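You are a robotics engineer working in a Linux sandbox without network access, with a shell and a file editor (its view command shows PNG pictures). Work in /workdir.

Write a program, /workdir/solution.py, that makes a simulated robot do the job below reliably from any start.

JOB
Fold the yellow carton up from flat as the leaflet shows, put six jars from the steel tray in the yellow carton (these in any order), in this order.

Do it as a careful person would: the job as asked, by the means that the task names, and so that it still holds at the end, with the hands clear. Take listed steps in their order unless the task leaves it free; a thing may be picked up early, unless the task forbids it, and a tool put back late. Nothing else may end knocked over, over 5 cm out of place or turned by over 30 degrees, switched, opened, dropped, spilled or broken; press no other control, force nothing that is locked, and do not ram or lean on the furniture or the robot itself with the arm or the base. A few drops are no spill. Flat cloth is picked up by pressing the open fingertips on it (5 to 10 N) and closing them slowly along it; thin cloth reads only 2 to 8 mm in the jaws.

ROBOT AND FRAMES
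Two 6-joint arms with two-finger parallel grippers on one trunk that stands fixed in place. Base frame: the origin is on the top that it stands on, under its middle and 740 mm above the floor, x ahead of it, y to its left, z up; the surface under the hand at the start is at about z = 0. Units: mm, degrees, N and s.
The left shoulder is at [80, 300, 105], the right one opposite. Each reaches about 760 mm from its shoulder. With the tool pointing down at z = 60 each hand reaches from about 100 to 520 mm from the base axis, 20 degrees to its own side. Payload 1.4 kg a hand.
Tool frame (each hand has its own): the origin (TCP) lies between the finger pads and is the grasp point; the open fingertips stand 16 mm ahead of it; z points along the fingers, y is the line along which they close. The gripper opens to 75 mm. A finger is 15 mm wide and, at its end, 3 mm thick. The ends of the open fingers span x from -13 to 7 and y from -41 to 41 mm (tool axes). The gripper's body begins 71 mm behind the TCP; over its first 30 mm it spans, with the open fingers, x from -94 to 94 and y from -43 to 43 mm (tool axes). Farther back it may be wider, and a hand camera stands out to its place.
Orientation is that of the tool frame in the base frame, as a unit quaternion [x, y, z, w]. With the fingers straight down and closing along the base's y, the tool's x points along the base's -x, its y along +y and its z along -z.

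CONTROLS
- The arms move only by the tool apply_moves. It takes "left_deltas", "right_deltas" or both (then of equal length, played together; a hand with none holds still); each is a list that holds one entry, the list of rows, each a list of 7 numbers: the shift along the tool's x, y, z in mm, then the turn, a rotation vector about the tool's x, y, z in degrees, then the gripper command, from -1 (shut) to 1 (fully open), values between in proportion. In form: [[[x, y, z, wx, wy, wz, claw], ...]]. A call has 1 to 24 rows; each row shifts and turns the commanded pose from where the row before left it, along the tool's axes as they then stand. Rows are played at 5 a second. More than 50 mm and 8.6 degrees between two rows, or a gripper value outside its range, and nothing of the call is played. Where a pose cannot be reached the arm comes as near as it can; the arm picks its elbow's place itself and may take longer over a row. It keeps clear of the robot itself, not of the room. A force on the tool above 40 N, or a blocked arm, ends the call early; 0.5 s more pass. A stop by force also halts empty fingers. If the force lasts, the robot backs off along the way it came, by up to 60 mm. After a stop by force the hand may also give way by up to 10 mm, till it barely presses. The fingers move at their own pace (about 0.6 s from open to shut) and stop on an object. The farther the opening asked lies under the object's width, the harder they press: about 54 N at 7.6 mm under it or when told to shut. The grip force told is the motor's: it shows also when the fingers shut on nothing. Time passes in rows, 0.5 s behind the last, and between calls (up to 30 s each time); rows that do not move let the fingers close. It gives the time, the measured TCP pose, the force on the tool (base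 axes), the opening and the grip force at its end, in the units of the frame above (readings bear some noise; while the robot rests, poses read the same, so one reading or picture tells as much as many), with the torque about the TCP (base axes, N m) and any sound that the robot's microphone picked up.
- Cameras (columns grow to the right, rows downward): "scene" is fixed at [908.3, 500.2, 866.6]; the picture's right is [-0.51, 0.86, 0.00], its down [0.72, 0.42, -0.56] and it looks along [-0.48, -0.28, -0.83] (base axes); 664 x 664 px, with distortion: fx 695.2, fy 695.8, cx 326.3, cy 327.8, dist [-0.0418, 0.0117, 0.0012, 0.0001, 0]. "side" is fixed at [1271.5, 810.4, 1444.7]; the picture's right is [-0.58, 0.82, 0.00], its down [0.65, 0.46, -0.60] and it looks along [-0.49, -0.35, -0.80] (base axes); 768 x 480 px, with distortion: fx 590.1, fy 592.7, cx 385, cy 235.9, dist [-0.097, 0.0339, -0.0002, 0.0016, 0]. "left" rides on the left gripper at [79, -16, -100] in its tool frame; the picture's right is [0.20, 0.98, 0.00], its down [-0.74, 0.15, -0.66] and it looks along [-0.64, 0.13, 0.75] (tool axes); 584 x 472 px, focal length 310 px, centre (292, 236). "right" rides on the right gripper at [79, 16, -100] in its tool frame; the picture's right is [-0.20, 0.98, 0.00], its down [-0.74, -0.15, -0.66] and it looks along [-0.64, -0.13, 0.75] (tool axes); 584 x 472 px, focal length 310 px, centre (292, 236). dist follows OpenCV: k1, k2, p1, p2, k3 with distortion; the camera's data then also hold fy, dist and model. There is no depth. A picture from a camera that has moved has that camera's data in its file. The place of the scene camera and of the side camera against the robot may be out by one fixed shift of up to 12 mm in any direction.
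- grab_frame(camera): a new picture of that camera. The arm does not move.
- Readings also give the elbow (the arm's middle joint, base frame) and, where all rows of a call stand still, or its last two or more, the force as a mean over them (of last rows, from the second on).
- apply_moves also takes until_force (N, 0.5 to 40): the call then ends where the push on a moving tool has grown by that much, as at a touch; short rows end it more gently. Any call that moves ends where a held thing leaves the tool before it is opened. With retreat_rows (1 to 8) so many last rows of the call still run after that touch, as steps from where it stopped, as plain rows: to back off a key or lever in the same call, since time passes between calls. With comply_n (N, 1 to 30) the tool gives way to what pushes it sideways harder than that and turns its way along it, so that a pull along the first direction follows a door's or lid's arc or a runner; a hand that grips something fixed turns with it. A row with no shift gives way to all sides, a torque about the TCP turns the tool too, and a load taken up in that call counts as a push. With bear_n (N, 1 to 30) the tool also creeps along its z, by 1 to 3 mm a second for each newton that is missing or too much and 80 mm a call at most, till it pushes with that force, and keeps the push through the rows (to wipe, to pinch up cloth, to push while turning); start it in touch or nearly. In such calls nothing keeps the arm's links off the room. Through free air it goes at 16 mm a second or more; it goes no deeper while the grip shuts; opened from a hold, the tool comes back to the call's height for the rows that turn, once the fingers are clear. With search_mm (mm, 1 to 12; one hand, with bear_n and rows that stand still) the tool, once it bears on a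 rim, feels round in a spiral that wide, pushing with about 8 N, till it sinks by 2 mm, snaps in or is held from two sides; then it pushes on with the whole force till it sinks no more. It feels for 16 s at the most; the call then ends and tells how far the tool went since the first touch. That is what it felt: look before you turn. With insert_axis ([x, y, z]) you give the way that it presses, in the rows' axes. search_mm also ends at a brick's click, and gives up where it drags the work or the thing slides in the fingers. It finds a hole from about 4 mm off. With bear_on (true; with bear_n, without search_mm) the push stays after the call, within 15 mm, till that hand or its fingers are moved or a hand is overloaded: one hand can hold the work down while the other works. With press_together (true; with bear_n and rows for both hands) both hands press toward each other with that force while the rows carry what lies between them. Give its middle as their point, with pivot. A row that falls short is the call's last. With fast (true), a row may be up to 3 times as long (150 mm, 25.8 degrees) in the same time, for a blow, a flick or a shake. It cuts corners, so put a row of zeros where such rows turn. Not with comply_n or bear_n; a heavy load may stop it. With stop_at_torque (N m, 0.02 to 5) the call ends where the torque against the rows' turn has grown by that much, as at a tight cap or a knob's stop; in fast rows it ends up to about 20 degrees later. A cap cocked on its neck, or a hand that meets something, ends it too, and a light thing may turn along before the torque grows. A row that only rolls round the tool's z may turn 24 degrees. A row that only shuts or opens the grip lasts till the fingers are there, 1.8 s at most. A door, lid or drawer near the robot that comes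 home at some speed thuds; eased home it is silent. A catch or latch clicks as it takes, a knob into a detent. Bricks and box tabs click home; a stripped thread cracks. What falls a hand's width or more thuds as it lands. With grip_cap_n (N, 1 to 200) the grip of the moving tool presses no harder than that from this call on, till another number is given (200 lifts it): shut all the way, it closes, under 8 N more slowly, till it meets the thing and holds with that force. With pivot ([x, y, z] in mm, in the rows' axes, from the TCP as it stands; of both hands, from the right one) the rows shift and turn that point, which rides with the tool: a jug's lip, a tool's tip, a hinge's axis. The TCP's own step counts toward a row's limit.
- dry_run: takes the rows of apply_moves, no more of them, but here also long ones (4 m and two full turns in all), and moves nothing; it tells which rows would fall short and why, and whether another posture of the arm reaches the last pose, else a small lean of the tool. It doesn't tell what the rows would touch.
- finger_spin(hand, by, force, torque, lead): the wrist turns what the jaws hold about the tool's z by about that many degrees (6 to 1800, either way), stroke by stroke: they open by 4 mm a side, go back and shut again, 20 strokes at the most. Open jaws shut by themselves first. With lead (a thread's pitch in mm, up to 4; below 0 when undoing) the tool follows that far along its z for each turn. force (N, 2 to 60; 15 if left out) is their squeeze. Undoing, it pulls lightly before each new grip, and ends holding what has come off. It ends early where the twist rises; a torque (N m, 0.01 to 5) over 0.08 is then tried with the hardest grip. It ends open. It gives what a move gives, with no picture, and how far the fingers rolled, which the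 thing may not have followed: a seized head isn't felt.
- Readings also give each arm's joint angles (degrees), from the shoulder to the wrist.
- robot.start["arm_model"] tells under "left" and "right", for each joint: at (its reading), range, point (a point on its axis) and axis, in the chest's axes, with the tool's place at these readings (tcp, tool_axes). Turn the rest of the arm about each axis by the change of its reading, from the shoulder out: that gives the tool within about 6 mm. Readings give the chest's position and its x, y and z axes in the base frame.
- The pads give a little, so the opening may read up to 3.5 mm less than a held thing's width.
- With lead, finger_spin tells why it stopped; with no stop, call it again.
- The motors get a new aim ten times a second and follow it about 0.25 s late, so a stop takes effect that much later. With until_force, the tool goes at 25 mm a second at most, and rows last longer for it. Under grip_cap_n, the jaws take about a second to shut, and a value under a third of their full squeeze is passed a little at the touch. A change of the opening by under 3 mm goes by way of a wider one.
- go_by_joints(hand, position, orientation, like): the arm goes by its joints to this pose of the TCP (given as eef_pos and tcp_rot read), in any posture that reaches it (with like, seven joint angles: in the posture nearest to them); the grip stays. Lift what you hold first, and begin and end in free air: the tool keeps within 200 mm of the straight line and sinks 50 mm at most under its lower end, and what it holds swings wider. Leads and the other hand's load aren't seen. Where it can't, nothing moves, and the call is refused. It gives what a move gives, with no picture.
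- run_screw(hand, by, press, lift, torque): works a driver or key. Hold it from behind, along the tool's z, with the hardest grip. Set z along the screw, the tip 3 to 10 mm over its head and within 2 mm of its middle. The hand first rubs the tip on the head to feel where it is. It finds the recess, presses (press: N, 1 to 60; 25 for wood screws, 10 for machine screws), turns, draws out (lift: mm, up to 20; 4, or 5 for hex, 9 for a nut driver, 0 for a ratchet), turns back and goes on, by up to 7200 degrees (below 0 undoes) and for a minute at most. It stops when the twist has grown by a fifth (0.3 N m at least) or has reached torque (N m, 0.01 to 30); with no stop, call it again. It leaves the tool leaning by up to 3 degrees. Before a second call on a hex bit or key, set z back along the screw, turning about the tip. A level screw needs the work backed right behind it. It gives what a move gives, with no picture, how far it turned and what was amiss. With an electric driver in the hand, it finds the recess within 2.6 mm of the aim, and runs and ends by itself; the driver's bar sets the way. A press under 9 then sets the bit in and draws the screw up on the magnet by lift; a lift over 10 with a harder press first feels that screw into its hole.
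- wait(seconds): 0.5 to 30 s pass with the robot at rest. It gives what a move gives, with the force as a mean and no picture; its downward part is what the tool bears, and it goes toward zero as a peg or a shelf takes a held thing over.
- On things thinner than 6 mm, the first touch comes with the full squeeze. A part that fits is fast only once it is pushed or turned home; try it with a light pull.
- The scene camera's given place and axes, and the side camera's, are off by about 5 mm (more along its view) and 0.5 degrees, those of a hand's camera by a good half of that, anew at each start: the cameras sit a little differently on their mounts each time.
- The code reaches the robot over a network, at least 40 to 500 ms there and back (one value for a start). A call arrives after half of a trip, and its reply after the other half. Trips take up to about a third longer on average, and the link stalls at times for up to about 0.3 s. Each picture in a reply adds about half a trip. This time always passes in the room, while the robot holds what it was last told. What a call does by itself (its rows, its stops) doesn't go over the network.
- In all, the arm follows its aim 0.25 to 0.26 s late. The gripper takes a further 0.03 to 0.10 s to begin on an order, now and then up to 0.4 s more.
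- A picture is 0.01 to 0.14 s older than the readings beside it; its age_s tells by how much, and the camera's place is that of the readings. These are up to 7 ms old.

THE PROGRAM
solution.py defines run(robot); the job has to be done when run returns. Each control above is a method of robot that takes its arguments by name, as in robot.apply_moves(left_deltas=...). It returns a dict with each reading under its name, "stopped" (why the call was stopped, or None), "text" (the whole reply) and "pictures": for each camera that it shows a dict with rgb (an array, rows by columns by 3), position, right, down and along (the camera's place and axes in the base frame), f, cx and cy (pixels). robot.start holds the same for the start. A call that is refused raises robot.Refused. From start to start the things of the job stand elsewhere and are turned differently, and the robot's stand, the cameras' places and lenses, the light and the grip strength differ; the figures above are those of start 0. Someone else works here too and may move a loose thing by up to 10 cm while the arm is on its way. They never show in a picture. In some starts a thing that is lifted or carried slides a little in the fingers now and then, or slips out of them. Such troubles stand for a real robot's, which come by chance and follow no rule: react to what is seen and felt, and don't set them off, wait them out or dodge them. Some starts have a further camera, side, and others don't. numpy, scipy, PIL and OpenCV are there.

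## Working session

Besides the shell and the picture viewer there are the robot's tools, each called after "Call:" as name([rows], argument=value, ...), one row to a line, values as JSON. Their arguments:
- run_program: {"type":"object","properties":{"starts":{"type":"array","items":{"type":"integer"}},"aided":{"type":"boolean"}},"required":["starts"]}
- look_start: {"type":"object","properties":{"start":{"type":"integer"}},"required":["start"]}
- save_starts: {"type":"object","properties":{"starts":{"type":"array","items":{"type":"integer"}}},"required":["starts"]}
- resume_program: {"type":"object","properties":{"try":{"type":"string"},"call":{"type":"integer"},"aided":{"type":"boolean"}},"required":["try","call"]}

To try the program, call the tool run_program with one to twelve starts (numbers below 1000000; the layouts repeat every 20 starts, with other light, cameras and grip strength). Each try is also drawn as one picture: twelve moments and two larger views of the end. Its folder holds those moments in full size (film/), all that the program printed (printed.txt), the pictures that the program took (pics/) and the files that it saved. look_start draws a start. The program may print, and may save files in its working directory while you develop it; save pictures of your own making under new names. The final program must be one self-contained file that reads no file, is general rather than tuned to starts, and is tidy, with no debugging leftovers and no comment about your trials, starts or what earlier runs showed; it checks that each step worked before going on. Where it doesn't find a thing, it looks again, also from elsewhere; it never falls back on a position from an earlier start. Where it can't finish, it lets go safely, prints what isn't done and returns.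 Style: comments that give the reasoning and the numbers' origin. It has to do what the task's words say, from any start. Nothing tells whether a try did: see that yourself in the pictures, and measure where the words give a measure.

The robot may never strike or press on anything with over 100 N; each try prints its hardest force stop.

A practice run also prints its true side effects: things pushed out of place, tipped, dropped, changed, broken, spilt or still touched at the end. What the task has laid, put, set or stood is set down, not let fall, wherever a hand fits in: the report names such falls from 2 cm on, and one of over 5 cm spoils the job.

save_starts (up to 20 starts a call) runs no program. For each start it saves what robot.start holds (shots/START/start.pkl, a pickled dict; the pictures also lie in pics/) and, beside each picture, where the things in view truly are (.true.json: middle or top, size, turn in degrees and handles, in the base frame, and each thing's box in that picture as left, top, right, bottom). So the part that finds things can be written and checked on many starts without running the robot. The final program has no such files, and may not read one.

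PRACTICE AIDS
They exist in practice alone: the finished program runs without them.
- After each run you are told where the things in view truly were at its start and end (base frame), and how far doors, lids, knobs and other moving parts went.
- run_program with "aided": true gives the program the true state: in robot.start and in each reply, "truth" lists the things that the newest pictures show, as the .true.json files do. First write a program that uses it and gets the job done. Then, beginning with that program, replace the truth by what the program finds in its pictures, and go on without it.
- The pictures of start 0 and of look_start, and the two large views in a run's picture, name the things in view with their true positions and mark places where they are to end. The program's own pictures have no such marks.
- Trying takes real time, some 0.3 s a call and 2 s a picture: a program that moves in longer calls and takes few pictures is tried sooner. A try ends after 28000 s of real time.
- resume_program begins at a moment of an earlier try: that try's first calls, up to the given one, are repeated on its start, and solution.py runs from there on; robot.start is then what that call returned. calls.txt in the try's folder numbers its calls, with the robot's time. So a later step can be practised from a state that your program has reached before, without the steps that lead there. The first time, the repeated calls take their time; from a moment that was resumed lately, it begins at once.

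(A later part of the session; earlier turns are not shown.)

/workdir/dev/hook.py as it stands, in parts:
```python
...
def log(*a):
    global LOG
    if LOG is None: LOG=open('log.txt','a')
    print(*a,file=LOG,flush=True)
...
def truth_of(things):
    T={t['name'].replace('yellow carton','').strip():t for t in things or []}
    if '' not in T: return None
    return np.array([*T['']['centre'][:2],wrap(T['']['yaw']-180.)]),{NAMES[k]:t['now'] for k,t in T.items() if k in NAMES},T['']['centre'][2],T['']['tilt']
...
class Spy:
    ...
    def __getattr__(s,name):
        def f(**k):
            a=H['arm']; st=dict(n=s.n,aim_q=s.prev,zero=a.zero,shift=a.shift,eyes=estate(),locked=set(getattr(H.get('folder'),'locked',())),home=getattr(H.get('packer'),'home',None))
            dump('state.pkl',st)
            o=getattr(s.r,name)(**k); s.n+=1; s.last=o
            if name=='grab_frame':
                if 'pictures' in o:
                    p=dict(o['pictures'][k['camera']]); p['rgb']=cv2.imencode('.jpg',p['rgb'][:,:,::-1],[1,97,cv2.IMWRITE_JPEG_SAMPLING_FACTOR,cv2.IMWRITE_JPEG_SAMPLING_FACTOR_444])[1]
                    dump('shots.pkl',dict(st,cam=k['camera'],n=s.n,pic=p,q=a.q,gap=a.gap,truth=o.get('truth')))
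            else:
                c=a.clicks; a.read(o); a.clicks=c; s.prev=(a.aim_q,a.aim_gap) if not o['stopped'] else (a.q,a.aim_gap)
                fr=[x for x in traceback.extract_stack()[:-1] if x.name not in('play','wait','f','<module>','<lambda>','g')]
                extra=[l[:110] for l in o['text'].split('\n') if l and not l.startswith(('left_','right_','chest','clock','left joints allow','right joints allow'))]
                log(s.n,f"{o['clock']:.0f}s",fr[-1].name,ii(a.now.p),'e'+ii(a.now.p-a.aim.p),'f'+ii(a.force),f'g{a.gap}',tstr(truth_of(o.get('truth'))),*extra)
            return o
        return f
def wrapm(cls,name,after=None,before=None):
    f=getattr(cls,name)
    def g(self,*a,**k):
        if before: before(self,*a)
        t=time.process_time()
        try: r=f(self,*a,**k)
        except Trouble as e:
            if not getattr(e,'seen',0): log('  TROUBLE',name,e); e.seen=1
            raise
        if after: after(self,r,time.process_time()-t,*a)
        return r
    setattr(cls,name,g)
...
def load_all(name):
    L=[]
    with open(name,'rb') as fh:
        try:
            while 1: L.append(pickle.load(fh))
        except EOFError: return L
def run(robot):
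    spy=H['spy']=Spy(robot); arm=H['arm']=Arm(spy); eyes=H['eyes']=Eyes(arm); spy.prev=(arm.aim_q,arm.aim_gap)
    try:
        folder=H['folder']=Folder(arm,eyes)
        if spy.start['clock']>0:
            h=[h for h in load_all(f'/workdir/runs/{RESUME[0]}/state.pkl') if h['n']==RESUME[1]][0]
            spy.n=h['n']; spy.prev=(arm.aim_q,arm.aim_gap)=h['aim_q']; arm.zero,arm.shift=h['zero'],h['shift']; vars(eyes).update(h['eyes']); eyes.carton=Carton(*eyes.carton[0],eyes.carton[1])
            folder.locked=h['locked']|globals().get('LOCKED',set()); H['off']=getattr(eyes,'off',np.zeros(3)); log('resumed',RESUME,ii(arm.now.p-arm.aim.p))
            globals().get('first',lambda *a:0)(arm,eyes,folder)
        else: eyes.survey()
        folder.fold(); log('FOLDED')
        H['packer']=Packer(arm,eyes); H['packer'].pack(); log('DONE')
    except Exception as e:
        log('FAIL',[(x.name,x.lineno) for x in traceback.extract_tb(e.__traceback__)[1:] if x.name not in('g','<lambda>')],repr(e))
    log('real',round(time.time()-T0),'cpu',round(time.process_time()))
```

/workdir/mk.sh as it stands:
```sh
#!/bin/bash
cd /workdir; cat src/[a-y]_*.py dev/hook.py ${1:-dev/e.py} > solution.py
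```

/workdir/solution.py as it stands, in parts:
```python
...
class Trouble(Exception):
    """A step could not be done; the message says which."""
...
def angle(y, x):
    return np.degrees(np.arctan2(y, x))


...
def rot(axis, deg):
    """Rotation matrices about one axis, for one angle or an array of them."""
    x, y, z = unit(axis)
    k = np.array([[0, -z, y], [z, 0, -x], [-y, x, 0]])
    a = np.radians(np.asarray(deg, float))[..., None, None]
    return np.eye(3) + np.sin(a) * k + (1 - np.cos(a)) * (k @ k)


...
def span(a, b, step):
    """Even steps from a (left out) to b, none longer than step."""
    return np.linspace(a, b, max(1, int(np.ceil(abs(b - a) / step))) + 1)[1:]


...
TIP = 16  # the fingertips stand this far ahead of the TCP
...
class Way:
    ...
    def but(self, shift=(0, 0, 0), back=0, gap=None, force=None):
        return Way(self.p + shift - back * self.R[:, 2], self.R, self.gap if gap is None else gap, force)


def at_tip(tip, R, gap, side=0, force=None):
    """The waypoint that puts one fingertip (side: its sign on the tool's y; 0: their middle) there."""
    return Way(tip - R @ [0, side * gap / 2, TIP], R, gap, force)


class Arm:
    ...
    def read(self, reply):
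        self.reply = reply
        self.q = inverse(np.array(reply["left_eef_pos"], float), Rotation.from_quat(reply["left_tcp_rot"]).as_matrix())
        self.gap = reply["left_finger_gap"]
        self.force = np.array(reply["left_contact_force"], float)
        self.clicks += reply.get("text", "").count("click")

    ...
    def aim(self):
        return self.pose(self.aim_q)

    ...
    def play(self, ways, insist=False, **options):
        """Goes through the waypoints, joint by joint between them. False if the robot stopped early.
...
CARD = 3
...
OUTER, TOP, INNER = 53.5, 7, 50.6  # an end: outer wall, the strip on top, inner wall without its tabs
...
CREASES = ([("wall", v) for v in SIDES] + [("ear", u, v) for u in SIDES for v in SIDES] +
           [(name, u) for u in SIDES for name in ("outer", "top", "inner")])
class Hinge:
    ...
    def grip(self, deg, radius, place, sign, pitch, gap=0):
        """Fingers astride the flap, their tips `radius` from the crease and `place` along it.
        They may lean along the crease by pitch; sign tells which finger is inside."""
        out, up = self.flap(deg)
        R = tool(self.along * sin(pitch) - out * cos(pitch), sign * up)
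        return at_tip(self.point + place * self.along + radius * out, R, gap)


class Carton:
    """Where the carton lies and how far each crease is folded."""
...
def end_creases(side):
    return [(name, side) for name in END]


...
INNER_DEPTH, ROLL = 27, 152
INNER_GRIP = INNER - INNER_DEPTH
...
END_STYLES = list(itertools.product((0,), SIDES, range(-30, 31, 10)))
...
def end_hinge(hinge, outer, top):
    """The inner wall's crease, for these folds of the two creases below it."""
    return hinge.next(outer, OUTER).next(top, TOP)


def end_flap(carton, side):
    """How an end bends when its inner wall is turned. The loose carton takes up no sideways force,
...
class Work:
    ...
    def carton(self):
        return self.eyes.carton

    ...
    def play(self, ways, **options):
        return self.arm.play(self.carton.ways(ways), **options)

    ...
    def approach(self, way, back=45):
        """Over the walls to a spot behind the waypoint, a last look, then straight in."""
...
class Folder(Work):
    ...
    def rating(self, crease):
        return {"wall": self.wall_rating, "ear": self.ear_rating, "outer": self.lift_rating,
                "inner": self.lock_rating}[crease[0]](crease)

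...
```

```bash
cd /workdir && cat src/e_see.py
```

```text
# ---------------------------------------------------------------- pictures

# What the open fingers and the gripper hide in the hand camera's picture (pixels).
FINGERS = np.array([(207, 160), (10, 320), (45, 472), (490, 472), (545, 405), (480, 305), (390, 192), (366, 188),
                    (334, 290), (334, 358), (282, 358), (278, 382), (186, 378), (224, 195)])
JAR_RADIUS, JAR_TOP = 26.5, 104  # with its lid, standing on the tray


class View:
    """A picture, freed of the lens's distortion, and its camera. arm_q: the arm's joints as read then."""

    def __init__(self, picture, arm_q):
        self.q, self.on_hand = arm_q, "dist" not in picture
        self.given = np.array(picture["position"], float), np.column_stack([picture[k] for k in ("right", "down", "along")])
        self.place, self.axes = self.given
        self.focal = np.array([picture["f"], picture.get("fy", picture["f"])])
        self.centre = np.array([picture["cx"], picture["cy"]])
        rgb = np.ascontiguousarray(picture["rgb"])
        if not self.on_hand:
            matrix = np.vstack([np.column_stack([np.diag(self.focal), self.centre]), Z])
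            rgb = cv2.undistort(rgb, matrix, np.array(picture["dist"], float))
        self.rgb = cv2.GaussianBlur(rgb.astype(np.float32), (0, 0), 0.6)
        r, g, b = np.moveaxis(self.rgb, 2, 0)
        bright = self.rgb.max(2) + 15
        # Ratios of colours hardly change in shadow. The card reads about 0.7, the table and floor 0.1 at most.
        self.yellow = np.clip(((np.minimum(r, 1.2 * g) - b) / bright - 0.38) / 0.2, -1, 1)
        self.red = (r - np.maximum(g, b)) / bright
        hue = (g - b) / (abs(r - np.minimum(g, b)) + 10)  # near 0 on the lids, 0.4 on orange
        self.lid = np.clip(np.minimum((self.red - 0.24) / 0.12, (0.27 - hue) / 0.1), -1, 1)
        self.light = np.log(r + g + b + 30)
        self.hidden = np.zeros(r.shape, np.uint8)
        if self.on_hand:
            cv2.fillPoly(self.hidden, [FINGERS], 1)

    def mount(self, arm, error):
        """Puts the camera where it truly is. error: shift (mm) and turn (degrees) in its own axes."""
        place, axes = self.given
        self.place, self.axes = place + axes @ error[:3], axes @ from_rotvec(error[3:])
        if self.on_hand:
            (p, R), true = forward(self.q), arm.pose(self.q)
            self.place, self.axes = true.p + true.R @ R.T @ (self.place - p), true.R @ R.T @ self.axes
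        return self

    def pixels(self, points):
        local = (points - self.place) @ self.axes
        return local[..., :2] / np.maximum(local[..., 2:], 1) * self.focal + self.centre

    def rays(self, pixels):
        flat = (pixels - self.centre) / self.focal
        return flat @ self.axes[:, :2].T + self.axes[:, 2]

    def ground(self, pixels, z=0):
        rays = self.rays(pixels)
        return self.place + rays * (z - self.place[2]) / rays[..., 2:]

    def sample(self, image, pixels):
        """The image's values at rows of pixels; NaN where they are hidden or out of the picture."""
        pixels = np.clip(pixels, -9, 9999).astype(np.float32)
        values = cv2.remap(image, pixels, None, cv2.INTER_LINEAR, borderMode=cv2.BORDER_REPLICATE)
        values[cv2.remap(self.hidden, pixels, None, cv2.INTER_NEAREST, borderValue=1) > 0] = np.nan
        return values

    def from_above(self, image, xs, ys, z=0):
        """The image laid out on the plane at height z: a row for each x, a column for each y."""
        points = np.stack(np.broadcast_arrays(xs[:, None], ys, z), -1)
        ahead = (points - self.place) @ self.axes[:, 2] > 20
        return np.where(ahead, self.sample(image, self.pixels(points)), np.nan)

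    def hide_rod(self, a, b, radius):
        ends = np.round(self.pixels(np.array([a, b]))).astype(int).tolist()
        depth = min((a - self.place) @ self.axes[:, 2], (b - self.place) @ self.axes[:, 2])
        if depth > 60:
            cv2.line(self.hidden, *ends, 1, int(2 * radius * self.focal[0] / depth) + 1)

    def hide(self, arm, jars=(), leaflet=None):
        """Marks what the arm and the jars may cover, and the leaflet, whose drawings are yellow too."""
        p, R, points, _ = chain(self.q + arm.zero)
        p, points = p + arm.shift, points + arm.shift
        self.hide_rod(BASE + 30 * Z, points[1], 52)
        if not self.on_hand:
            body = p + R @ [-44, 0, -85]
            for a, b, radius in zip(points[1:5], [*points[2:5], body], (48, 48, 58, 52)):
                self.hide_rod(a, b, radius)
            self.hide_rod(body, p + R @ [79, -16, -100], 22)
            for side in SIDES:
                self.hide_rod(p + R @ [-40, 45 * side, -70], p + R @ [-5, 38 * side, 8], 18)
            self.hide_rod(p + R @ [-40, -45, -70], p + R @ [-40, 45, -70], 36)
        for jar in jars:
            self.hide_rod(np.r_[jar, 20], np.r_[jar, JAR_TOP - 10], JAR_RADIUS + 7)
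        if leaflet is not None and not self.on_hand:
            face = placed([[-215, 90, 10], [215, 90, 10], [215, -60, 270], [-215, -60, 270]], leaflet[None])[0]
            cv2.fillPoly(self.hidden, [np.round(self.pixels(face)).astype(np.int32)], 1)
        return self


def settle(residuals, x, prior, sigma, scale):
    """Least squares that gives little weight to residuals far over scale, with a prior on each number."""
    r, step = residuals(x), np.zeros(len(x))
    J = np.column_stack([(residuals(x + 0.01 * way) - r) / 0.01 for way in np.eye(len(x))])
    for _ in range(6):
        weight = 0.15 / (scale ** 2 + (r + J @ step) ** 2)  # neighbouring points on an edge share their error
        step = -np.linalg.solve(J.T * weight @ J + np.diag(sigma ** -2.), J.T * weight @ r + (x - prior) / sigma ** 2)
    return x + step


def crossing(values, steps):
    """For each row, the step at which it best parts into positive before and negative after; else NaN."""
    k = np.minimum(np.cumsum(np.nan_to_num(values), 1).argmax(1), len(steps) - 2)
    before, after = values[np.arange(len(k)), k], values[np.arange(len(k)), k + 1]
    return np.where((before > 0) & (after < 0), steps[k] + (steps[1] - steps[0]) * before / (before - after + 1e-9), np.nan)


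# ---------------------------------------------------------------- finding the carton

def faces(carton):
    """The panels' corners (padded to five) and normals in the base frame."""
    corners, normals = zip(*carton.panels().values())
    corners = np.array([np.vstack([c, c[:5 - len(c)]]) for c in corners])
    return carton.world(corners), np.array(normals) @ rot(Z, carton.place[2]).T


def first_hit(view, pixels, corners, normals):
    """The depth at which each pixel's ray first meets the card; infinite where it passes by."""
    rays = view.rays(pixels)
    depth = np.einsum("pi,pi->p", corners[:, 0] - view.place, normals) / (rays @ normals.T + 1e-9)
    sides = np.cross(corners - view.place, np.roll(corners, -1, 1) - view.place)
    turns = np.einsum("ni,pki->npk", rays, sides)
    inside = (turns >= -1e-6).all(2) | (turns <= 1e-6).all(2)
    return np.where(inside & (depth > 0), depth, np.inf).min(1)


class Edges:
    """Points on the carton's visible edges, each matched to the place in a picture where that edge lies.
    Against the background that is where the yellow ends; card against card shows as a change of shade."""

    def __init__(self, view, carton, radius, shades=False):
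        corners, normals = faces(carton)
        lengths = norm(np.roll(corners, -1, 1) - corners)
        spots = np.array([(p, k, (i + 0.5) / n) for (p, k), length in np.ndenumerate(lengths)
                          for n in [int(length / 11 + 0.3)] for i in range(n)])
        self.view, self.panel, self.corner, self.share = view, spots[:, 0].astype(int), spots[:, 1].astype(int), spots[:, 2:]
        self.face = np.zeros((len(spots), 1))
        points = self.points(corners, normals)
        at = view.pixels(points)
        along = view.pixels(corners[self.panel, (self.corner + 1) % 5]) - at
        across = unit(along[:, ::-1] * [1, -1] + 1e-9)
        inward = view.pixels(corners.mean(1)[self.panel]) - at
        across *= -np.sign((across * inward).sum(1) + 1e-9)[:, None]
        depth = (points - view.place) @ view.axes[:, 2]
        seen = (depth > 40) & (first_hit(view, at, corners, normals) > depth - 5)
        free = [np.isinf(first_hit(view, at + far * across, corners, normals)) for far in (1.5, 3.5, radius)]
        outline = seen & np.all(free, 0)
        # Of the card's two faces, the one that stands farther out in the picture makes the outline.
        lean = ((view.pixels(points + normals[self.panel]) - at) * across).sum(1)
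        self.face = (np.sign(lean) * outline * CARD / 2)[:, None]
        at = view.pixels(self.points(corners, normals))
        steps = np.linspace(-radius, radius, int(min(4 * radius, 60)) + 1)
        lines = at[:, None] + steps[:, None] * across[:, None]
        yellow = view.sample(view.yellow, lines)
        offset = crossing(yellow, steps)
        outline &= np.isfinite(yellow[:, len(steps) // 2])
        self.good = outline & np.isfinite(offset)
        self.found, self.sought = self.good.sum(), outline.sum()
        self.weight = np.ones(len(at))
        if shades:
            slope = abs(np.gradient(view.sample(view.light, lines), steps, axis=1))
            k = np.nan_to_num(slope * np.exp(-(steps / radius) ** 2)).argmax(1)
            shaded = seen & ~np.any(free, 0) & (slope[np.arange(len(k)), k] > 0.08) & (yellow.min(1) > -0.5)
            offset[shaded], self.weight[shaded] = steps[k][shaded], 0.5
            self.good |= shaded
        self.across, self.target = across, at + np.nan_to_num(offset)[:, None] * across

    def points(self, corners, normals):
        a, b = corners[self.panel, self.corner], corners[self.panel, (self.corner + 1) % 5]
        return a + (b - a) * self.share + self.face * normals[self.panel]

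    def residuals(self, corners, normals):
        off = self.view.pixels(self.points(corners, normals)) - self.target
        return ((off * self.across).sum(1) * self.weight)[self.good]


SHRINK = 3  # the coarse search works on a picture this many times smaller


def silhouette(view, carton, shrink=1):
    image = np.zeros(np.array(view.hidden.shape) // shrink, np.uint8)
    for outline in (view.pixels(faces(carton)[0]) + 0.5) / shrink - 0.5:
        cv2.fillConvexPoly(image, np.round(outline * 16).astype(np.int32), 1, shift=4)
    return image


def coarse_place(view, carton, shift, turn):
    """The place within shift (mm) and turn (degrees) of the carton's at which it covers the most yellow."""
    evidence = view.yellow * (view.hidden == 0)
    evidence = cv2.resize(evidence, tuple(np.array(evidence.shape[::-1]) // SHRINK), interpolation=cv2.INTER_AREA)
    middle = view.pixels(carton.world([0, 0, 0]))
    pad = int(shift * view.focal[0] / norm(carton.world([0, 0, 0]) - view.place) / SHRINK) + 1
    evidence = np.pad(evidence, pad)
    best = []
    for yaw in carton.place[2] + np.arange(-turn, turn + 1, 6):
        image = silhouette(view, carton.moved([*carton.place[:2], yaw]), SHRINK)
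        x, y, w, h = cv2.boundingRect(image)
        scores = cv2.matchTemplate(evidence[y:y + h + 2 * pad, x:x + w + 2 * pad],
                                   image[y:y + h, x:x + w].astype(np.float32), cv2.TM_CCORR)
        # Where the arm hides much, many places score alike; then the nearest is meant.
        scores -= 0.3 * np.hypot(*(np.indices(scores.shape) - pad)) + 0.1 * abs(yaw - carton.place[2])
        _, score, _, at = cv2.minMaxLoc(scores)
        best.append((score, *view.ground(middle + (np.array(at) - pad) * SHRINK)[:2], yaw))
    return carton.moved(max(best)[1:])


def fit_carton(view, carton, loose=None, radii=(10, 5, 3)):
    """Refines the place, and the folds in loose (crease: how far off it may be), on the edges.
    Also gives the share of the outline that the picture confirms."""
    loose = loose or {}
    prior = x = np.r_[carton.place, [carton.folds[crease] for crease in loose]]
    sigma = np.array([30, 30, 10, *loose.values()], float)

    def model(x):
        return carton.moved(x[:3], zip(loose, x[3:]))

    for radius in radii:
        edges = Edges(view, model(x), radius, shades=bool(loose) and radius < 6)
        x = settle(lambda x: edges.residuals(*faces(model(x))), x, prior, sigma, radius / 5)
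    edges = Edges(view, model(x), 2.5)
    return model(x), edges.found / max(edges.sought, 40)


def likeliest(view, carton, options):
    """Of the carton as expected and these other folds, the one that covers the most yellow.
    The expected folds win a near tie."""
    evidence = view.yellow * (view.hidden == 0)
    area = (view.focal[0] / norm(carton.world([0, 0, 0]) - view.place)) ** 2  # pixels to a square mm

    def score(folds):
        change = max([abs(deg - carton.folds[crease]) for crease, deg in folds.items()], default=0)
        return evidence[silhouette(view, carton.moved(folds=folds)) > 0].sum() / area - 4 * change
    return carton.moved(folds=max([{}] + options, key=score))


def calibrate(arm, views, touches, blank):
    """The flat blank, seen from several postures and touched, is the calibration target: it gives the
    joints' zero errors, both cameras' errors, and the blank's own place. Priors are the task's figures."""
    prior = x = np.r_[np.zeros(21), blank.place]
    sigma = np.array([0.5, 2, 2, 4, 4, 4, 2, 2, 6, 3, 3, 3, 0.4, 0.4, 0.4, 12, 12, 12, 0.7, 0.7, 0.7, 50, 50, 20])

    def apply(x):
        arm.zero, arm.shift = x[:6], x[6:9]
        for view in views:
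            view.mount(arm, x[9:15] if view.on_hand else x[15:21])
        return blank.moved(x[21:])

    def residuals(x):
        model = faces(apply(x))
        # The touch counts as much as a whole edge. The lowest corner of the shut tips is what touched.
        heights = [way.p[2] + (SHUT_TIPS @ way.R[2]).min() - CARD for way in map(arm.pose, touches)]
        return np.concatenate([e.residuals(*model) for e in edges] + [np.repeat(heights, 20) * 0.5])

    for radius in (60, 40, 20, 10, 5, 3, 3):
        carton = apply(x)
        edges = [Edges(view, carton, radius if view.on_hand else max(3, radius / 5)) for view in views]
        x = settle(residuals, x, prior, sigma, radius / 6)
    return apply(x), x[9:15], x[15:21], min(e.found / max(e.sought, 1) for e in edges)


SHUT_TIPS = np.array([[x, y, TIP] for x in (-9, 3) for y in (-3, 3)], float)


# ---------------------------------------------------------------- finding the table's edge, the leaflet and the jars

def straight_edge(rises, xs, ys, slopes, length):
    """The stretch of that length along which the pictures change most: its two ends.
    rises: for each picture, from above, the change toward greater y."""
    rises = np.array(rises)
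    rise = (np.nansum(rises, 0) / np.maximum(np.isfinite(rises).sum(0), 1)).astype(np.float32)
    step, best = ys[1] - ys[0], []
    count = int(length / (xs[1] - xs[0]))
    for slope in slopes:
        columns = np.arange(len(ys)) + slope * (xs[:, None] - xs.mean()) / step
        sheared = ndimage.map_coordinates(rise, np.broadcast_arrays(np.arange(len(xs))[:, None], columns), order=1)
        summed = np.cumsum(sheared, 0)
        scores = (summed[count:] - summed[:-count]) / count
        i, k = np.unravel_index(scores.argmax(), scores.shape)
        best.append((scores[i, k], [[x, ys[k] + slope * (x - xs.mean())] for x in xs[[i, i + count]]]))
    return np.array(max(best)[1])


def find_table_edge(views):
    """The y at which the grey top ends and the red floor shows. Only from above the top is that the edge itself."""
    xs, ys = np.arange(100, 700, 6.), np.arange(280, 520, 1.)
    rises = [np.clip(view.from_above(view.red, xs, ys + 2.5) - view.from_above(view.red, xs, ys - 2.5), -0.3, 0.3)
             for view in views if view.on_hand]
    return straight_edge(rises, xs, ys, np.arange(-0.06, 0.061, 0.005), 580)[:, 1].mean()


def find_leaflet(views):
    """The place of the leaflet (420 x 193 mm), from its foot, where the table's grey gives way to paler card."""
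    xs, ys = np.arange(0, 800, 6.), np.arange(-130, 110, 2.)
    rises = []
    for view in views:
        light = np.where((view.yellow > 0) | (view.lid > 0), np.nan, view.light)
        rises.append(np.clip(view.from_above(light, xs, ys - 4) - view.from_above(light, xs, ys + 4), -0.15, 0.15))
    a, b = straight_edge(rises, xs, ys, np.arange(-0.4, 0.41, 0.01), 420)
    yaw = angle(*(b - a)[::-1])
    return np.r_[(a + b) / 2 - 96 * (rot(Z, yaw) @ Y)[:2], yaw]


LID_HEIGHT = 14


def fit_lid(view, middle, top):
    """Refines a lid's middle on its outline: far off that is the top's rim, near by the lower rim.
    Also gives the share of the outline that the picture confirms."""
    out = rot(Z, np.arange(0, 360, 10)) @ X
    for radius in (9, 5, 3):
        far = out[:, :2] @ (middle - view.place[:2]) > -JAR_RADIUS
        heights = np.where(far, top, top - LID_HEIGHT)[:, None] * Z
        steps = np.linspace(-radius, radius, 25)
        lines = np.r_[middle, 0] + heights[:, None] + (JAR_RADIUS + steps[:, None]) * out[:, None]
        offset = crossing(view.sample(view.lid, view.pixels(lines)), steps)
        good = np.isfinite(offset)
        middle = middle + settle(lambda x: out[good, :2] @ x - offset[good], np.zeros(2), 0, np.full(2, 20.), radius / 4)
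    return middle, np.mean(abs(np.nan_to_num(offset, nan=9)) < 2.2)


def find_lids(view, top, low=(120, -150), high=(920, 380)):
    """The middles of the red lids whose tops are at that height, between the corners low and high."""
    xs, ys = (np.arange(a - 40, b + 40, 3.) for a, b in zip(low, high))
    red = np.nan_to_num(view.from_above(view.lid, xs, ys, top - LID_HEIGHT / 2)).astype(np.float32)
    far = np.hypot(*np.mgrid[-14:15, -14:15]) * 3
    disc, ring = (cv2.filter2D(red, -1, mask / mask.sum()) for mask in (far < 22, (far > 33) & (far < 42)))
    score = np.where(disc > 0.3, disc - 0.6 * ring, 0)
    lids = []
    while score.max() > 0.7:
        i, k = np.unravel_index(score.argmax(), score.shape)
        middle, share = fit_lid(view, np.array([xs[i], ys[k]]), top)
        if share > 0.4 and all(norm(middle - other) > 40 for other in lids):
            lids.append(middle)
        score[np.hypot(xs[:, None] - xs[i], ys - ys[k]) < 30] = 0
    return np.reshape(lids, (-1, 2))


TRAY, RIM = np.array([140., 95]), 14  # half its length and width; its rim's height
TRAY_CORNERS = np.array([[1, 1, 0], [-1, 1, 0], [-1, -1, 0], [1, -1, 0]]) * np.r_[TRAY, 0]
TRAY_JARS = np.array([[u, v, 0] for u in (-87, 0, 87) for v in (-43.5, 43.5)])  # how the jars are set out on it


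def find_tray(view, middle, yaws, shift, jars):
    """The place, within shift (mm) of middle, at which the tray's rim lies on the most edges."""
    cell = 2.5
    xs, ys = (np.arange(-shift - 175, shift + 176, cell) + at for at in middle)
    slopes = np.nan_to_num(np.gradient(view.from_above(view.light, xs, ys, 3))).astype(np.float32)
    best = []
    for yaw in yaws:
        corners = (TRAY_CORNERS @ rot(Z, -yaw))[:, :2]
        score = 0
        for k in (0, 1):  # each pair of sides counts only the edges that run along it
            across = unit(corners[k + 1] - corners[k + 2])
            edges = np.minimum(abs(np.tensordot(across, slopes, 1)) / 0.12, 1).astype(np.float32)
            mask = np.zeros((141, 141), np.float32)
            for a, b in (corners[k:k + 2], -corners[k:k + 2]):
                cv2.line(mask, *np.round(np.array([a, b])[:, ::-1] / cell + 70).astype(int).tolist(), 1, 2)
            score = score + cv2.matchTemplate(edges, mask, cv2.TM_CCORR) / mask.sum()
        _, top, _, (k, i) = cv2.minMaxLoc(score)
        best.append((top, xs[i + 70], ys[k + 70], yaw))
    place = np.array(max(best)[1:])
    # The bright rim is hard to pin down; jars that stand where they were set out tell the place better.
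    offsets = (jars[:, None] - placed(TRAY_JARS, place[None])[..., :2]).reshape(-1, 2)
    if (norm(offsets) < 25).sum() > 3:
        place[:2] += np.median(offsets[norm(offsets) < 25], 0)
    return place
```

```bash
cd /workdir && which gcc cc g++ clang; python3 -c "import numba" ; python3 -c "import mujoco"
python3 - <<'P'
import re
s=open('dev/hook.py').read()
s=s.replace("""                log(s.n,f"{o['clock']:.0f}s",fr[-1].name,""","""                if H.get('end') and o.get('truth'): log(s.n,section(a,o),*[x[-60:] for x in extra if 'so far' not in x]); return o
                log(s.n,f"{o['clock']:.0f}s",fr[-1].name,""")
s=s.replace("def wrapm(","""def section(a,o):
    t=truth_of(o['truth']); side=H['end']; old=H.setdefault('tf',{}); old.update(t[1]); c=Carton(*(t[0]+H['off']),{**dict.fromkeys(CREASES,0.),**old})
    for k in end_creases(side): c.folds[k]=float(old.get(k,0))
    Rz=rot(Z,c.place[2]); loc=lambda p:(p-[*c.place[:2],0])@Rz; h=c.hinge(('outer',side)); inn=c.hinge(('inner',side)); out,up=inn.flap(c.folds['inner',side])
    w=a.now; ax=-(Rz.T@w.R[:,2]); lean=angle(ax[2],ax@h.out); sg=np.sign((Rz.T@w.R[:,1])@h.flap(lean)[1])
    tips=[loc(w.p+w.R@[0,f*sg*a.gap/2,TIP])-[0,0,t[2]-1.5] for f in(-1,1)]
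    p0=H.setdefault('p0',c.place.copy()); e=Rz.T@(w.p-a.aim.p)
    S=' '.join(f"{n}(r{(p-inn.point)@out:.0f} n{-(p-inn.point)@up:.0f})" for n,p in zip('AB',tips))
    return f"o{c.folds['outer',side]:.0f} t{c.folds['top',side]:.0f} i{c.folds['inner',side]:.0f} L{lean:.0f} g{a.gap:.0f}/{o['left_grasp_force']:.0f} {S} Ax{-(tips[0]-h.point)@h.out:.0f} z{tips[0][2]:.0f} e[{-e@h.out:.0f},{e[2]:.0f}] in{-(Rz.T@np.r_[(c.place-p0)[:2],0])@h.out:.0f}"+(f' T{t[3]}' if t[3] else '')
def wrapm(""")
s=s.replace("""            h=[h for h in load_all(f'/workdir/runs/{RESUME[0]}/state.pkl')""","""            RESUME=H['resume']=min(RESUMES,key=lambda r:abs(spy.start['clock']-[float(l.split()[1]) for l in open(f'/workdir/runs/{r[0]}/calls.txt') if l.split()[0]==str(r[1])][0]))
            h=[h for h in load_all(f'/workdir/runs/{RESUME[0]}/state.pkl')""")
open('dev/hook.py','w').write(s)
P
cat > dev/e.py <<'E'
RESUMES=[('026_start8',114),('026_start0',134),('026_start11',125),('026_start12',121),('026_start3',171)]
# steps, share of pitch, roll, lean, gap, finger, down, inward, slide, drag
PRESS = np.array([
    (0, 1, 62, ROLL, 3, -1, 6, 3, 0, 6), (2, 1, 64, 142, 18, -1, 6, 3, 0, 7), (4, 0.6, 72, 115, 36, -1, 7, 3, 0, 8),
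    (4, 0.3, 100, 108, 36, -1, 8, 3, 0, 9), (4, 0.3, 100, 82, 36, -1, 8, 3, 0, 10), (3, 0.3, 98, 82, 0, -1, 8, 3, 0, 11),
    (6, 0.3, 96, 128, 0, 1, 6, 2, 0, 13), (6, 0.3, 96, 128, 72, 1, 6, 2, 0, 15), (4, 0.3, 108, 94, 72, 1, 7, 1, 0, 16),
    (4, 0.3, 128, 90, 44, 1, 8, 0, 2, 16), (3, 0.3, 150, 90, 28, 1, 8, 0, 6, 16), (3, 0.3, 165, 90, 20, 1, 6, 0, 10, 16)])
def press_way(hinge, sign, pitch, roll, lean, gap, finger, down, inward, slide, drag):
    top = np.clip(roll - 12, 0, 92)
    inner = end_hinge(hinge, 90, top)
    out, up = inner.flap(roll - top)
    R = hinge.grip(lean, 0, 0, sign, pitch).R
    tip = inner.point + (INNER_GRIP + slide) * out - up * CARD / 2 - drag * hinge.out
    return at_tip(tip, R, gap, finger * sign, -down * Z - inward * hinge.out)
def roll_ways(carton, side, sign, pitch):
    hinge, flap = carton.hinge(("outer", side)), end_flap(carton, side)
    rest = min(ROLL, sum(carton.folds[crease] for crease in end_creases(side)))
    start = max(68, rest)
    inner, fold = flap(rest)
    edge = inner.point + INNER * inner.flap(fold)[0]
    pinched = [at_tip(edge - INNER_DEPTH * hinge.flap(start)[0], hinge.grip(start, 0, 0, sign, pitch).R, 0)]
    for deg in span(start - 8, ROLL, 6):
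        inner, fold = flap(deg) if deg < 118 else (end_hinge(hinge, 92, deg - 105), 13)
        down, inward, drag = (np.interp(deg, x, y) for x, y in (((105, 122), (0, 6)), ((85, 110), (0, 3)), ((100, ROLL), (0, 6))))
        pinched.append(inner.grip(fold, INNER_GRIP, 0, sign, pitch).but(-drag * hinge.out, force=-down * Z - inward * hinge.out))
    rows = np.vstack([np.linspace(a[1:], b[1:], int(b[0]) + 1)[1:] for a, b in zip(PRESS, PRESS[1:])])
    pressed = [press_way(hinge, sign, pitch * share, *key) for share, *key in rows]
    return pinched, pressed
def first(arm,eyes,self):
    side=-1 if H['resume'][0][-1] in '03' else 1; inner=('inner',side)
    _, *style = END_STYLES[self.rating(inner)(self.carton.place[None])[1][0]]; log(style); H['end']=side
    pinched, pressed = roll_ways(self.carton, side, *style)
    arm.play(self.approach(pinched[0].but(gap=44), 30) + self.carton.ways([pinched[0]] * 3))
    for ways in (pinched[1:8],pinched[8:11],pinched[11:]): self.play(ways,insist=True)
    k=0
    for n in PRESS[1:,0].astype(int): self.play(pressed[k:k+n],insist=True); k+=n
    hinge=self.carton.hinge(('outer',side)); clicks=arm.clicks
    for slide,down,cap in ((12,2,12),(14,6,12),(16,12,12),(18,18,12),(18,24,12)):
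        seat=press_way(hinge,style[0],0.3*style[1],180,90,8,1,down,0,slide,16); seat.gap=0
        self.play([seat]*3,insist=True,grip_cap_n=cap)
        if arm.clicks>clicks: break
    self.play([seat.but(gap=60)] * 2, insist=True, grip_cap_n=200)
    raise Trouble('end')
E
./mk.sh; python3 -c "import ast;ast.parse(open('solution.py').read())"; sed -n 1,40p dev/mock.py
```

```text
# kinematic mock: perfect eyes, things do as planned
import sys,os,pickle,json
os.environ['OPENBLAS_NUM_THREADS']='1'
import numpy as np,cv2
from scipy.spatial.transform import Rotation as Rot
src=open('/workdir/solution.py').read()
for st in eval('np.r_['+sys.argv[1]+']'):
    os.makedirs(f'/tmp/mock/{st}',exist_ok=True); os.chdir(f'/tmp/mock/{st}'); os.system('rm -f *')
    G={}; exec(compile(src,'/workdir/solution.py','exec'),G); G['dump']=lambda *a:0; t0=G['time'].process_time()
    d=pickle.load(open(f'/workdir/shots/{st}/start.pkl','rb')); T=sum([json.load(open(f'/workdir/shots/{st}/pics/000_{c}.true.json'))['things'] for c in ('scene','side')],[])
    E=G['Eyes']; H=G['H']; rng=np.random.default_rng(st+100*int(os.environ.get('SEED',0))); noise=float(os.environ.get('NOISE',0))
    class W: pass
    w=W(); w.carton=G['Carton'](*G['truth_of'](T)[0]); l=[t for t in T if t['name']=='leaflet'][0]; w.leaflet=np.r_[l['centre'][:2],G['wrap'](l['yaw']-180)]
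    w.jars=np.unique([t['centre'][:2] for t in T if t['name']=='jar'],axis=0); c,size,a=cv2.minAreaRect(w.jars.astype('f4')); w.tray=np.r_[c,(a+90*(size[0]<size[1]))%180]
    placed=G['placed']; m0=E.match; sh0=G['Work'].shove; ps0=G['plan_shove']
    def plan_shove(place,spots,gy,*a):
        o=ps0(place,spots,gy,*a); w.next=o[3] if gy<100 else None; return o
    def shove(s,*a):
        sh0(s,*a)
        if w.next is not None:
            on=G['Block'](w.tray,G['TRAY']).distance(np.c_[w.jars,[0]*6])<0; new=w.next+noise*rng.normal(size=3)*[1,1,.6]
            w.jars[on]=placed(np.c_[w.jars[on]-w.tray[:2],[0]*on.sum()]@G['rot']([0,0,1],w.tray[2]),new[None])[0,:,:2]; w.tray=new
    G['Work'].shove=shove; G['plan_shove']=plan_shove
    def match(e,guess,creases=()):
        if guess is not getattr(w,'guess',0) and guess is not e.carton:
            w.carton=w.carton.moved(None if np.allclose(guess.place,e.carton.place) else guess.place+noise*rng.normal(size=3)*[1,1,.6],{k:guess.folds[k] for k in creases})
        w.guess=guess
        return m0(e,guess,creases)
    E.match=match
    def render(cam,r):
        p=dict(d['pictures'][cam])
        if cam=='scene': p['dist']=[0]*5
        else:
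            R0=Rot.from_quat(d['left_tcp_rot']).as_matrix(); M=r.R@R0.T; p['position']=r.p+M@(np.array(p['position'])-d['left_eef_pos'])
            for k in('right','down','along'): p[k]=M@p[k]
        v=G['View'](p,None); h,wd=p['rgb'].shape[:2]; px=np.stack(np.meshgrid(np.arange(wd),np.arange(h)),-1); g=v.ground(px)
        im=np.where((g[...,1]<376)[...,None],np.uint8([110,120,120]),np.uint8([120,40,50])).astype('u1').copy()
        def poly(P,col,line=0):
            P=np.vstack([np.linspace(a,b,12) for a,b in zip(P,np.roll(P,-1,0))]); P=P[(P-v.place)@v.axes[:,2]>30]
            if len(P)>2:which: no gcc in (/usr/local/sbin:/usr/local/bin:/usr/sbin:/usr/bin:/sbin:/bin)
which: no cc in (/usr/local/sbin:/usr/local/bin:/usr/sbin:/usr/bin:/sbin:/bin)
which: no g++ in (/usr/local/sbin:/usr/local/bin:/usr/sbin:/usr/bin:/sbin:/bin)
which: no clang in (/usr/local/sbin:/usr/local/bin:/usr/sbin:/usr/bin:/sbin:/bin)
Traceback (most recent call last):
  File "<string>", line 1, in <module>
    import numba
ModuleNotFoundError: No module named 'numba'
```

```bash
cd /workdir && python3 -c "import mujoco; print(mujoco.__version__)"; pip list 2>/dev/null | head -40
```

```text
3.10.0
```

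Call:
resume_program(try="runs/026_start8", call=114, aided=true)

```text
start 8: the program ran to its end; ended at 297 s after 23 calls; force stops 0; side effects: none; picture: runs/027_start8/film.png
truly, at the start (base frame, mm): yellow carton middle [293.0, 197.0, 2.0], turned 179.0 degrees; jar middle [710.0, 294.0, 54.0], turned 161.0 degrees; yellow carton inside top [293.0, 193.0, 3.0], turned 179.0 degrees; jar middle [794.0, 275.0, 54.0], turned 178.0 degrees; jar middle [755.0, 104.0, 54.0], turned 153.0 degrees; jar middle [691.0, 208.0, 54.0], turned 170.0 degrees; jar middle [775.0, 189.0, 54.0], turned -174.0 degrees; jar middle [671.0, 123.0, 54.0], turned 175.0 degrees; yellow carton left front ear middle [464.0, 311.0, 2.0], turned to 0.0 degrees (shut 90.0, open 0.0); yellow carton front wall middle [295.0, 315.0, 2.0], turned to 0.0 degrees (shut 90.0, open 0.0); yellow carton left outer wall middle [450.0, 194.0, 2.0], turned to 0.0 degrees (shut 90.0, open 0.0); yellow carton left wall top middle [480.0, 194.0, 2.0], turned to 0.0 degrees (shut 90.0, open 0.0); leaflet middle [362.0, -116.0, 133.0], turned -178.0 degrees; yellow carton left inner wall middle [510.0, 193.0, 2.0], turned to 0.0 degrees (shut 90.0, open 0.0); yellow carton left back ear middle [460.0, 77.0, 2.0], turned to 0.0 degrees (shut 90.0, open 0.0); yellow carton back wall middle [291.0, 79.0, 2.0], turned to 0.0 degrees (shut 90.0, open 0.0)
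truly, at the end (base frame, mm): yellow carton middle [404.0, 323.0, -738.0], turned 18.0 degrees; jar middle [710.0, 294.0, 54.0], turned 161.0 degrees; yellow carton inside top [402.0, 327.0, -737.0], turned 18.0 degrees; jar middle [794.0, 275.0, 54.0], turned 178.0 degrees; jar middle [755.0, 104.0, 54.0], turned 153.0 degrees; jar middle [691.0, 208.0, 54.0], turned 170.0 degrees; jar middle [775.0, 189.0, 54.0], turned -174.0 degrees; jar middle [671.0, 123.0, 54.0], turned 175.0 degrees; leaflet middle [367.0, -132.0, 133.0], turned -178.0 degrees; steel tray middle [733.0, 199.0, 7.0], turned 167.0 degrees
truly, parts that move: yellow carton left front ear turns from 90 (shut) to 0 (open) degrees: 0 at the start, -3.1 to 149.2 on the way, 80 at the end; yellow carton front wall turns from 90 (shut) to 0 (open) degrees: 0 at the start, 0 to 136.9 on the way, 79 at the end; yellow carton left outer wall turns from 90 (shut) to 0 (open) degrees: 0 at the start, 0 to 0.4 on the way, 0.2 at the end; yellow carton left wall top turns from 90 (shut) to 0 (open) degrees: 0 at the start, 0 to 1 on the way, 1 at the end; yellow carton left inner wall turns from 90 (shut) to 0 (open) degrees: 0 at the start, 0 to 0.8 on the way, 0.8 at the end; yellow carton left back ear turns from 90 (shut) to 0 (open) degrees: 0 at the start, -2.4 to 0.1 on the way, -0.4 at the end; yellow carton back wall turns from 90 (shut) to 0 (open) degrees: 0 at the start, -0.1 to 136.1 on the way, 78.4 at the end; yellow carton right outer wall turns from 90 (shut) to 0 (open) degrees: 0 at the start, 0 to 12.7 on the way, 0.4 at the end
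```

```bash
cd /workdir && cut -c1-170 runs/027_start8/log.txt | head -8; ls runs/027_start8 runs/027_start8/film; head -5 runs/027_start8/calls.txt; python3 - <<'P'
a=[l.split() for l in open('/workdir/runs/026_start8/calls.txt')]; b=[l.split() for l in open('/workdir/runs/027_start8/calls.txt')]
print(len(a),len(b))
for x,y in list(zip(a,b))[:118:6]: print(x,y)
P
```

```text
resumed ('026_start8', 114) [1,-1,0]
[-1, -10]
115 o0 t0 i0 L87 g44/0 A(r-205 n-838) B(r-217 n-821) Ax144 z839 e[0,2] in0
  116 see [266,11,-293]  sh0.00 j6 moved[-140,-214,-24] 0.5s err[-146,-310,-131] 
117 o0 t0 i0 L86 g0/42 A(r-213 n-801) B(r-213 n-801) Ax152 z803 e[0,2] in0
118 o0 t0 i0 L78 g0/43 A(r-193 n-821) B(r-194 n-821) Ax133 z822 e[-0,-0] in0
119 o0 t0 i0 L74 g0/42 A(r-184 n-809) B(r-184 n-809) Ax123 z811 e[2,4] in0
120 o0 t0 i0 L56 g0/42 A(r-173 n-784) B(r-173 n-785) Ax112 z786 e[-1,2] in0
runs/027_start8:
calls.txt
film
film.png
log.txt
pics
printed.txt
shots.pkl
solution.py
state.pkl

runs/027_start8/film:
00_0s.png
01_19s.png
02_37s.png
03_57s.png
04_82s.png
05_106s.png
06_143s.png
07_169s.png
08_201s.png
09_243s.png
10_265s.png
11_297s.png
1 0.1 s grab_frame
2 2.9 s apply_moves
3 3.9 s apply_moves
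4 7.4 s apply_moves
5 7.5 s grab_frame
171 137
['1', '0.1', 's', 'grab_frame'] ['1', '0.1', 's', 'grab_frame']
['7', '10.0', 's', 'grab_frame'] ['7', '9.9', 's', 'grab_frame']
['13', '19.2', 's', 'apply_moves'] ['13', '19.1', 's', 'apply_moves']
['19', '31.5', 's', 'apply_moves'] ['19', '31.4', 's', 'apply_moves']
['25', '43.1', 's', 'apply_moves'] ['25', '42.8', 's', 'apply_moves']
['31', '61.0', 's', 'apply_moves'] ['31', '60.7', 's', 'apply_moves']
['37', '75.4', 's', 'apply_moves'] ['37', '74.9', 's', 'apply_moves']
['43', '93.2', 's', 'apply_moves'] ['43', '92.6', 's', 'apply_moves']
['49', '106.8', 's', 'grab_frame'] ['49', '106.1', 's', 'grab_frame']
['55', '120.3', 's', 'grab_frame'] ['55', '119.2', 's', 'grab_frame']
['61', '134.6', 's', 'grab_frame'] ['61', '133.6', 's', 'grab_frame']
['67', '153.5', 's', 'wait'] ['67', '152.4', 's', 'wait']
['73', '164.4', 's', 'apply_moves'] ['73', '163.1', 's', 'apply_moves']
['79', '178.5', 's', 'apply_moves'] ['79', '177.2', 's', 'apply_moves']
['85', '191.6', 's', 'apply_moves'] ['85', '190.2', 's', 'apply_moves']
['91', '206.9', 's', 'wait'] ['91', '205.6', 's', 'wait']
['97', '220.1', 's', 'apply_moves'] ['97', '219.0', 's', 'apply_moves']
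['103', '235.9', 's', 'apply_moves'] ['103', '234.8', 's', 'apply_moves']
['109', '255.3', 's', 'apply_moves'] ['109', '254.3', 's', 'apply_moves']
['115', '266.9', 's', 'apply_moves'] ['115', '265.3', 's', 'apply_moves']
```

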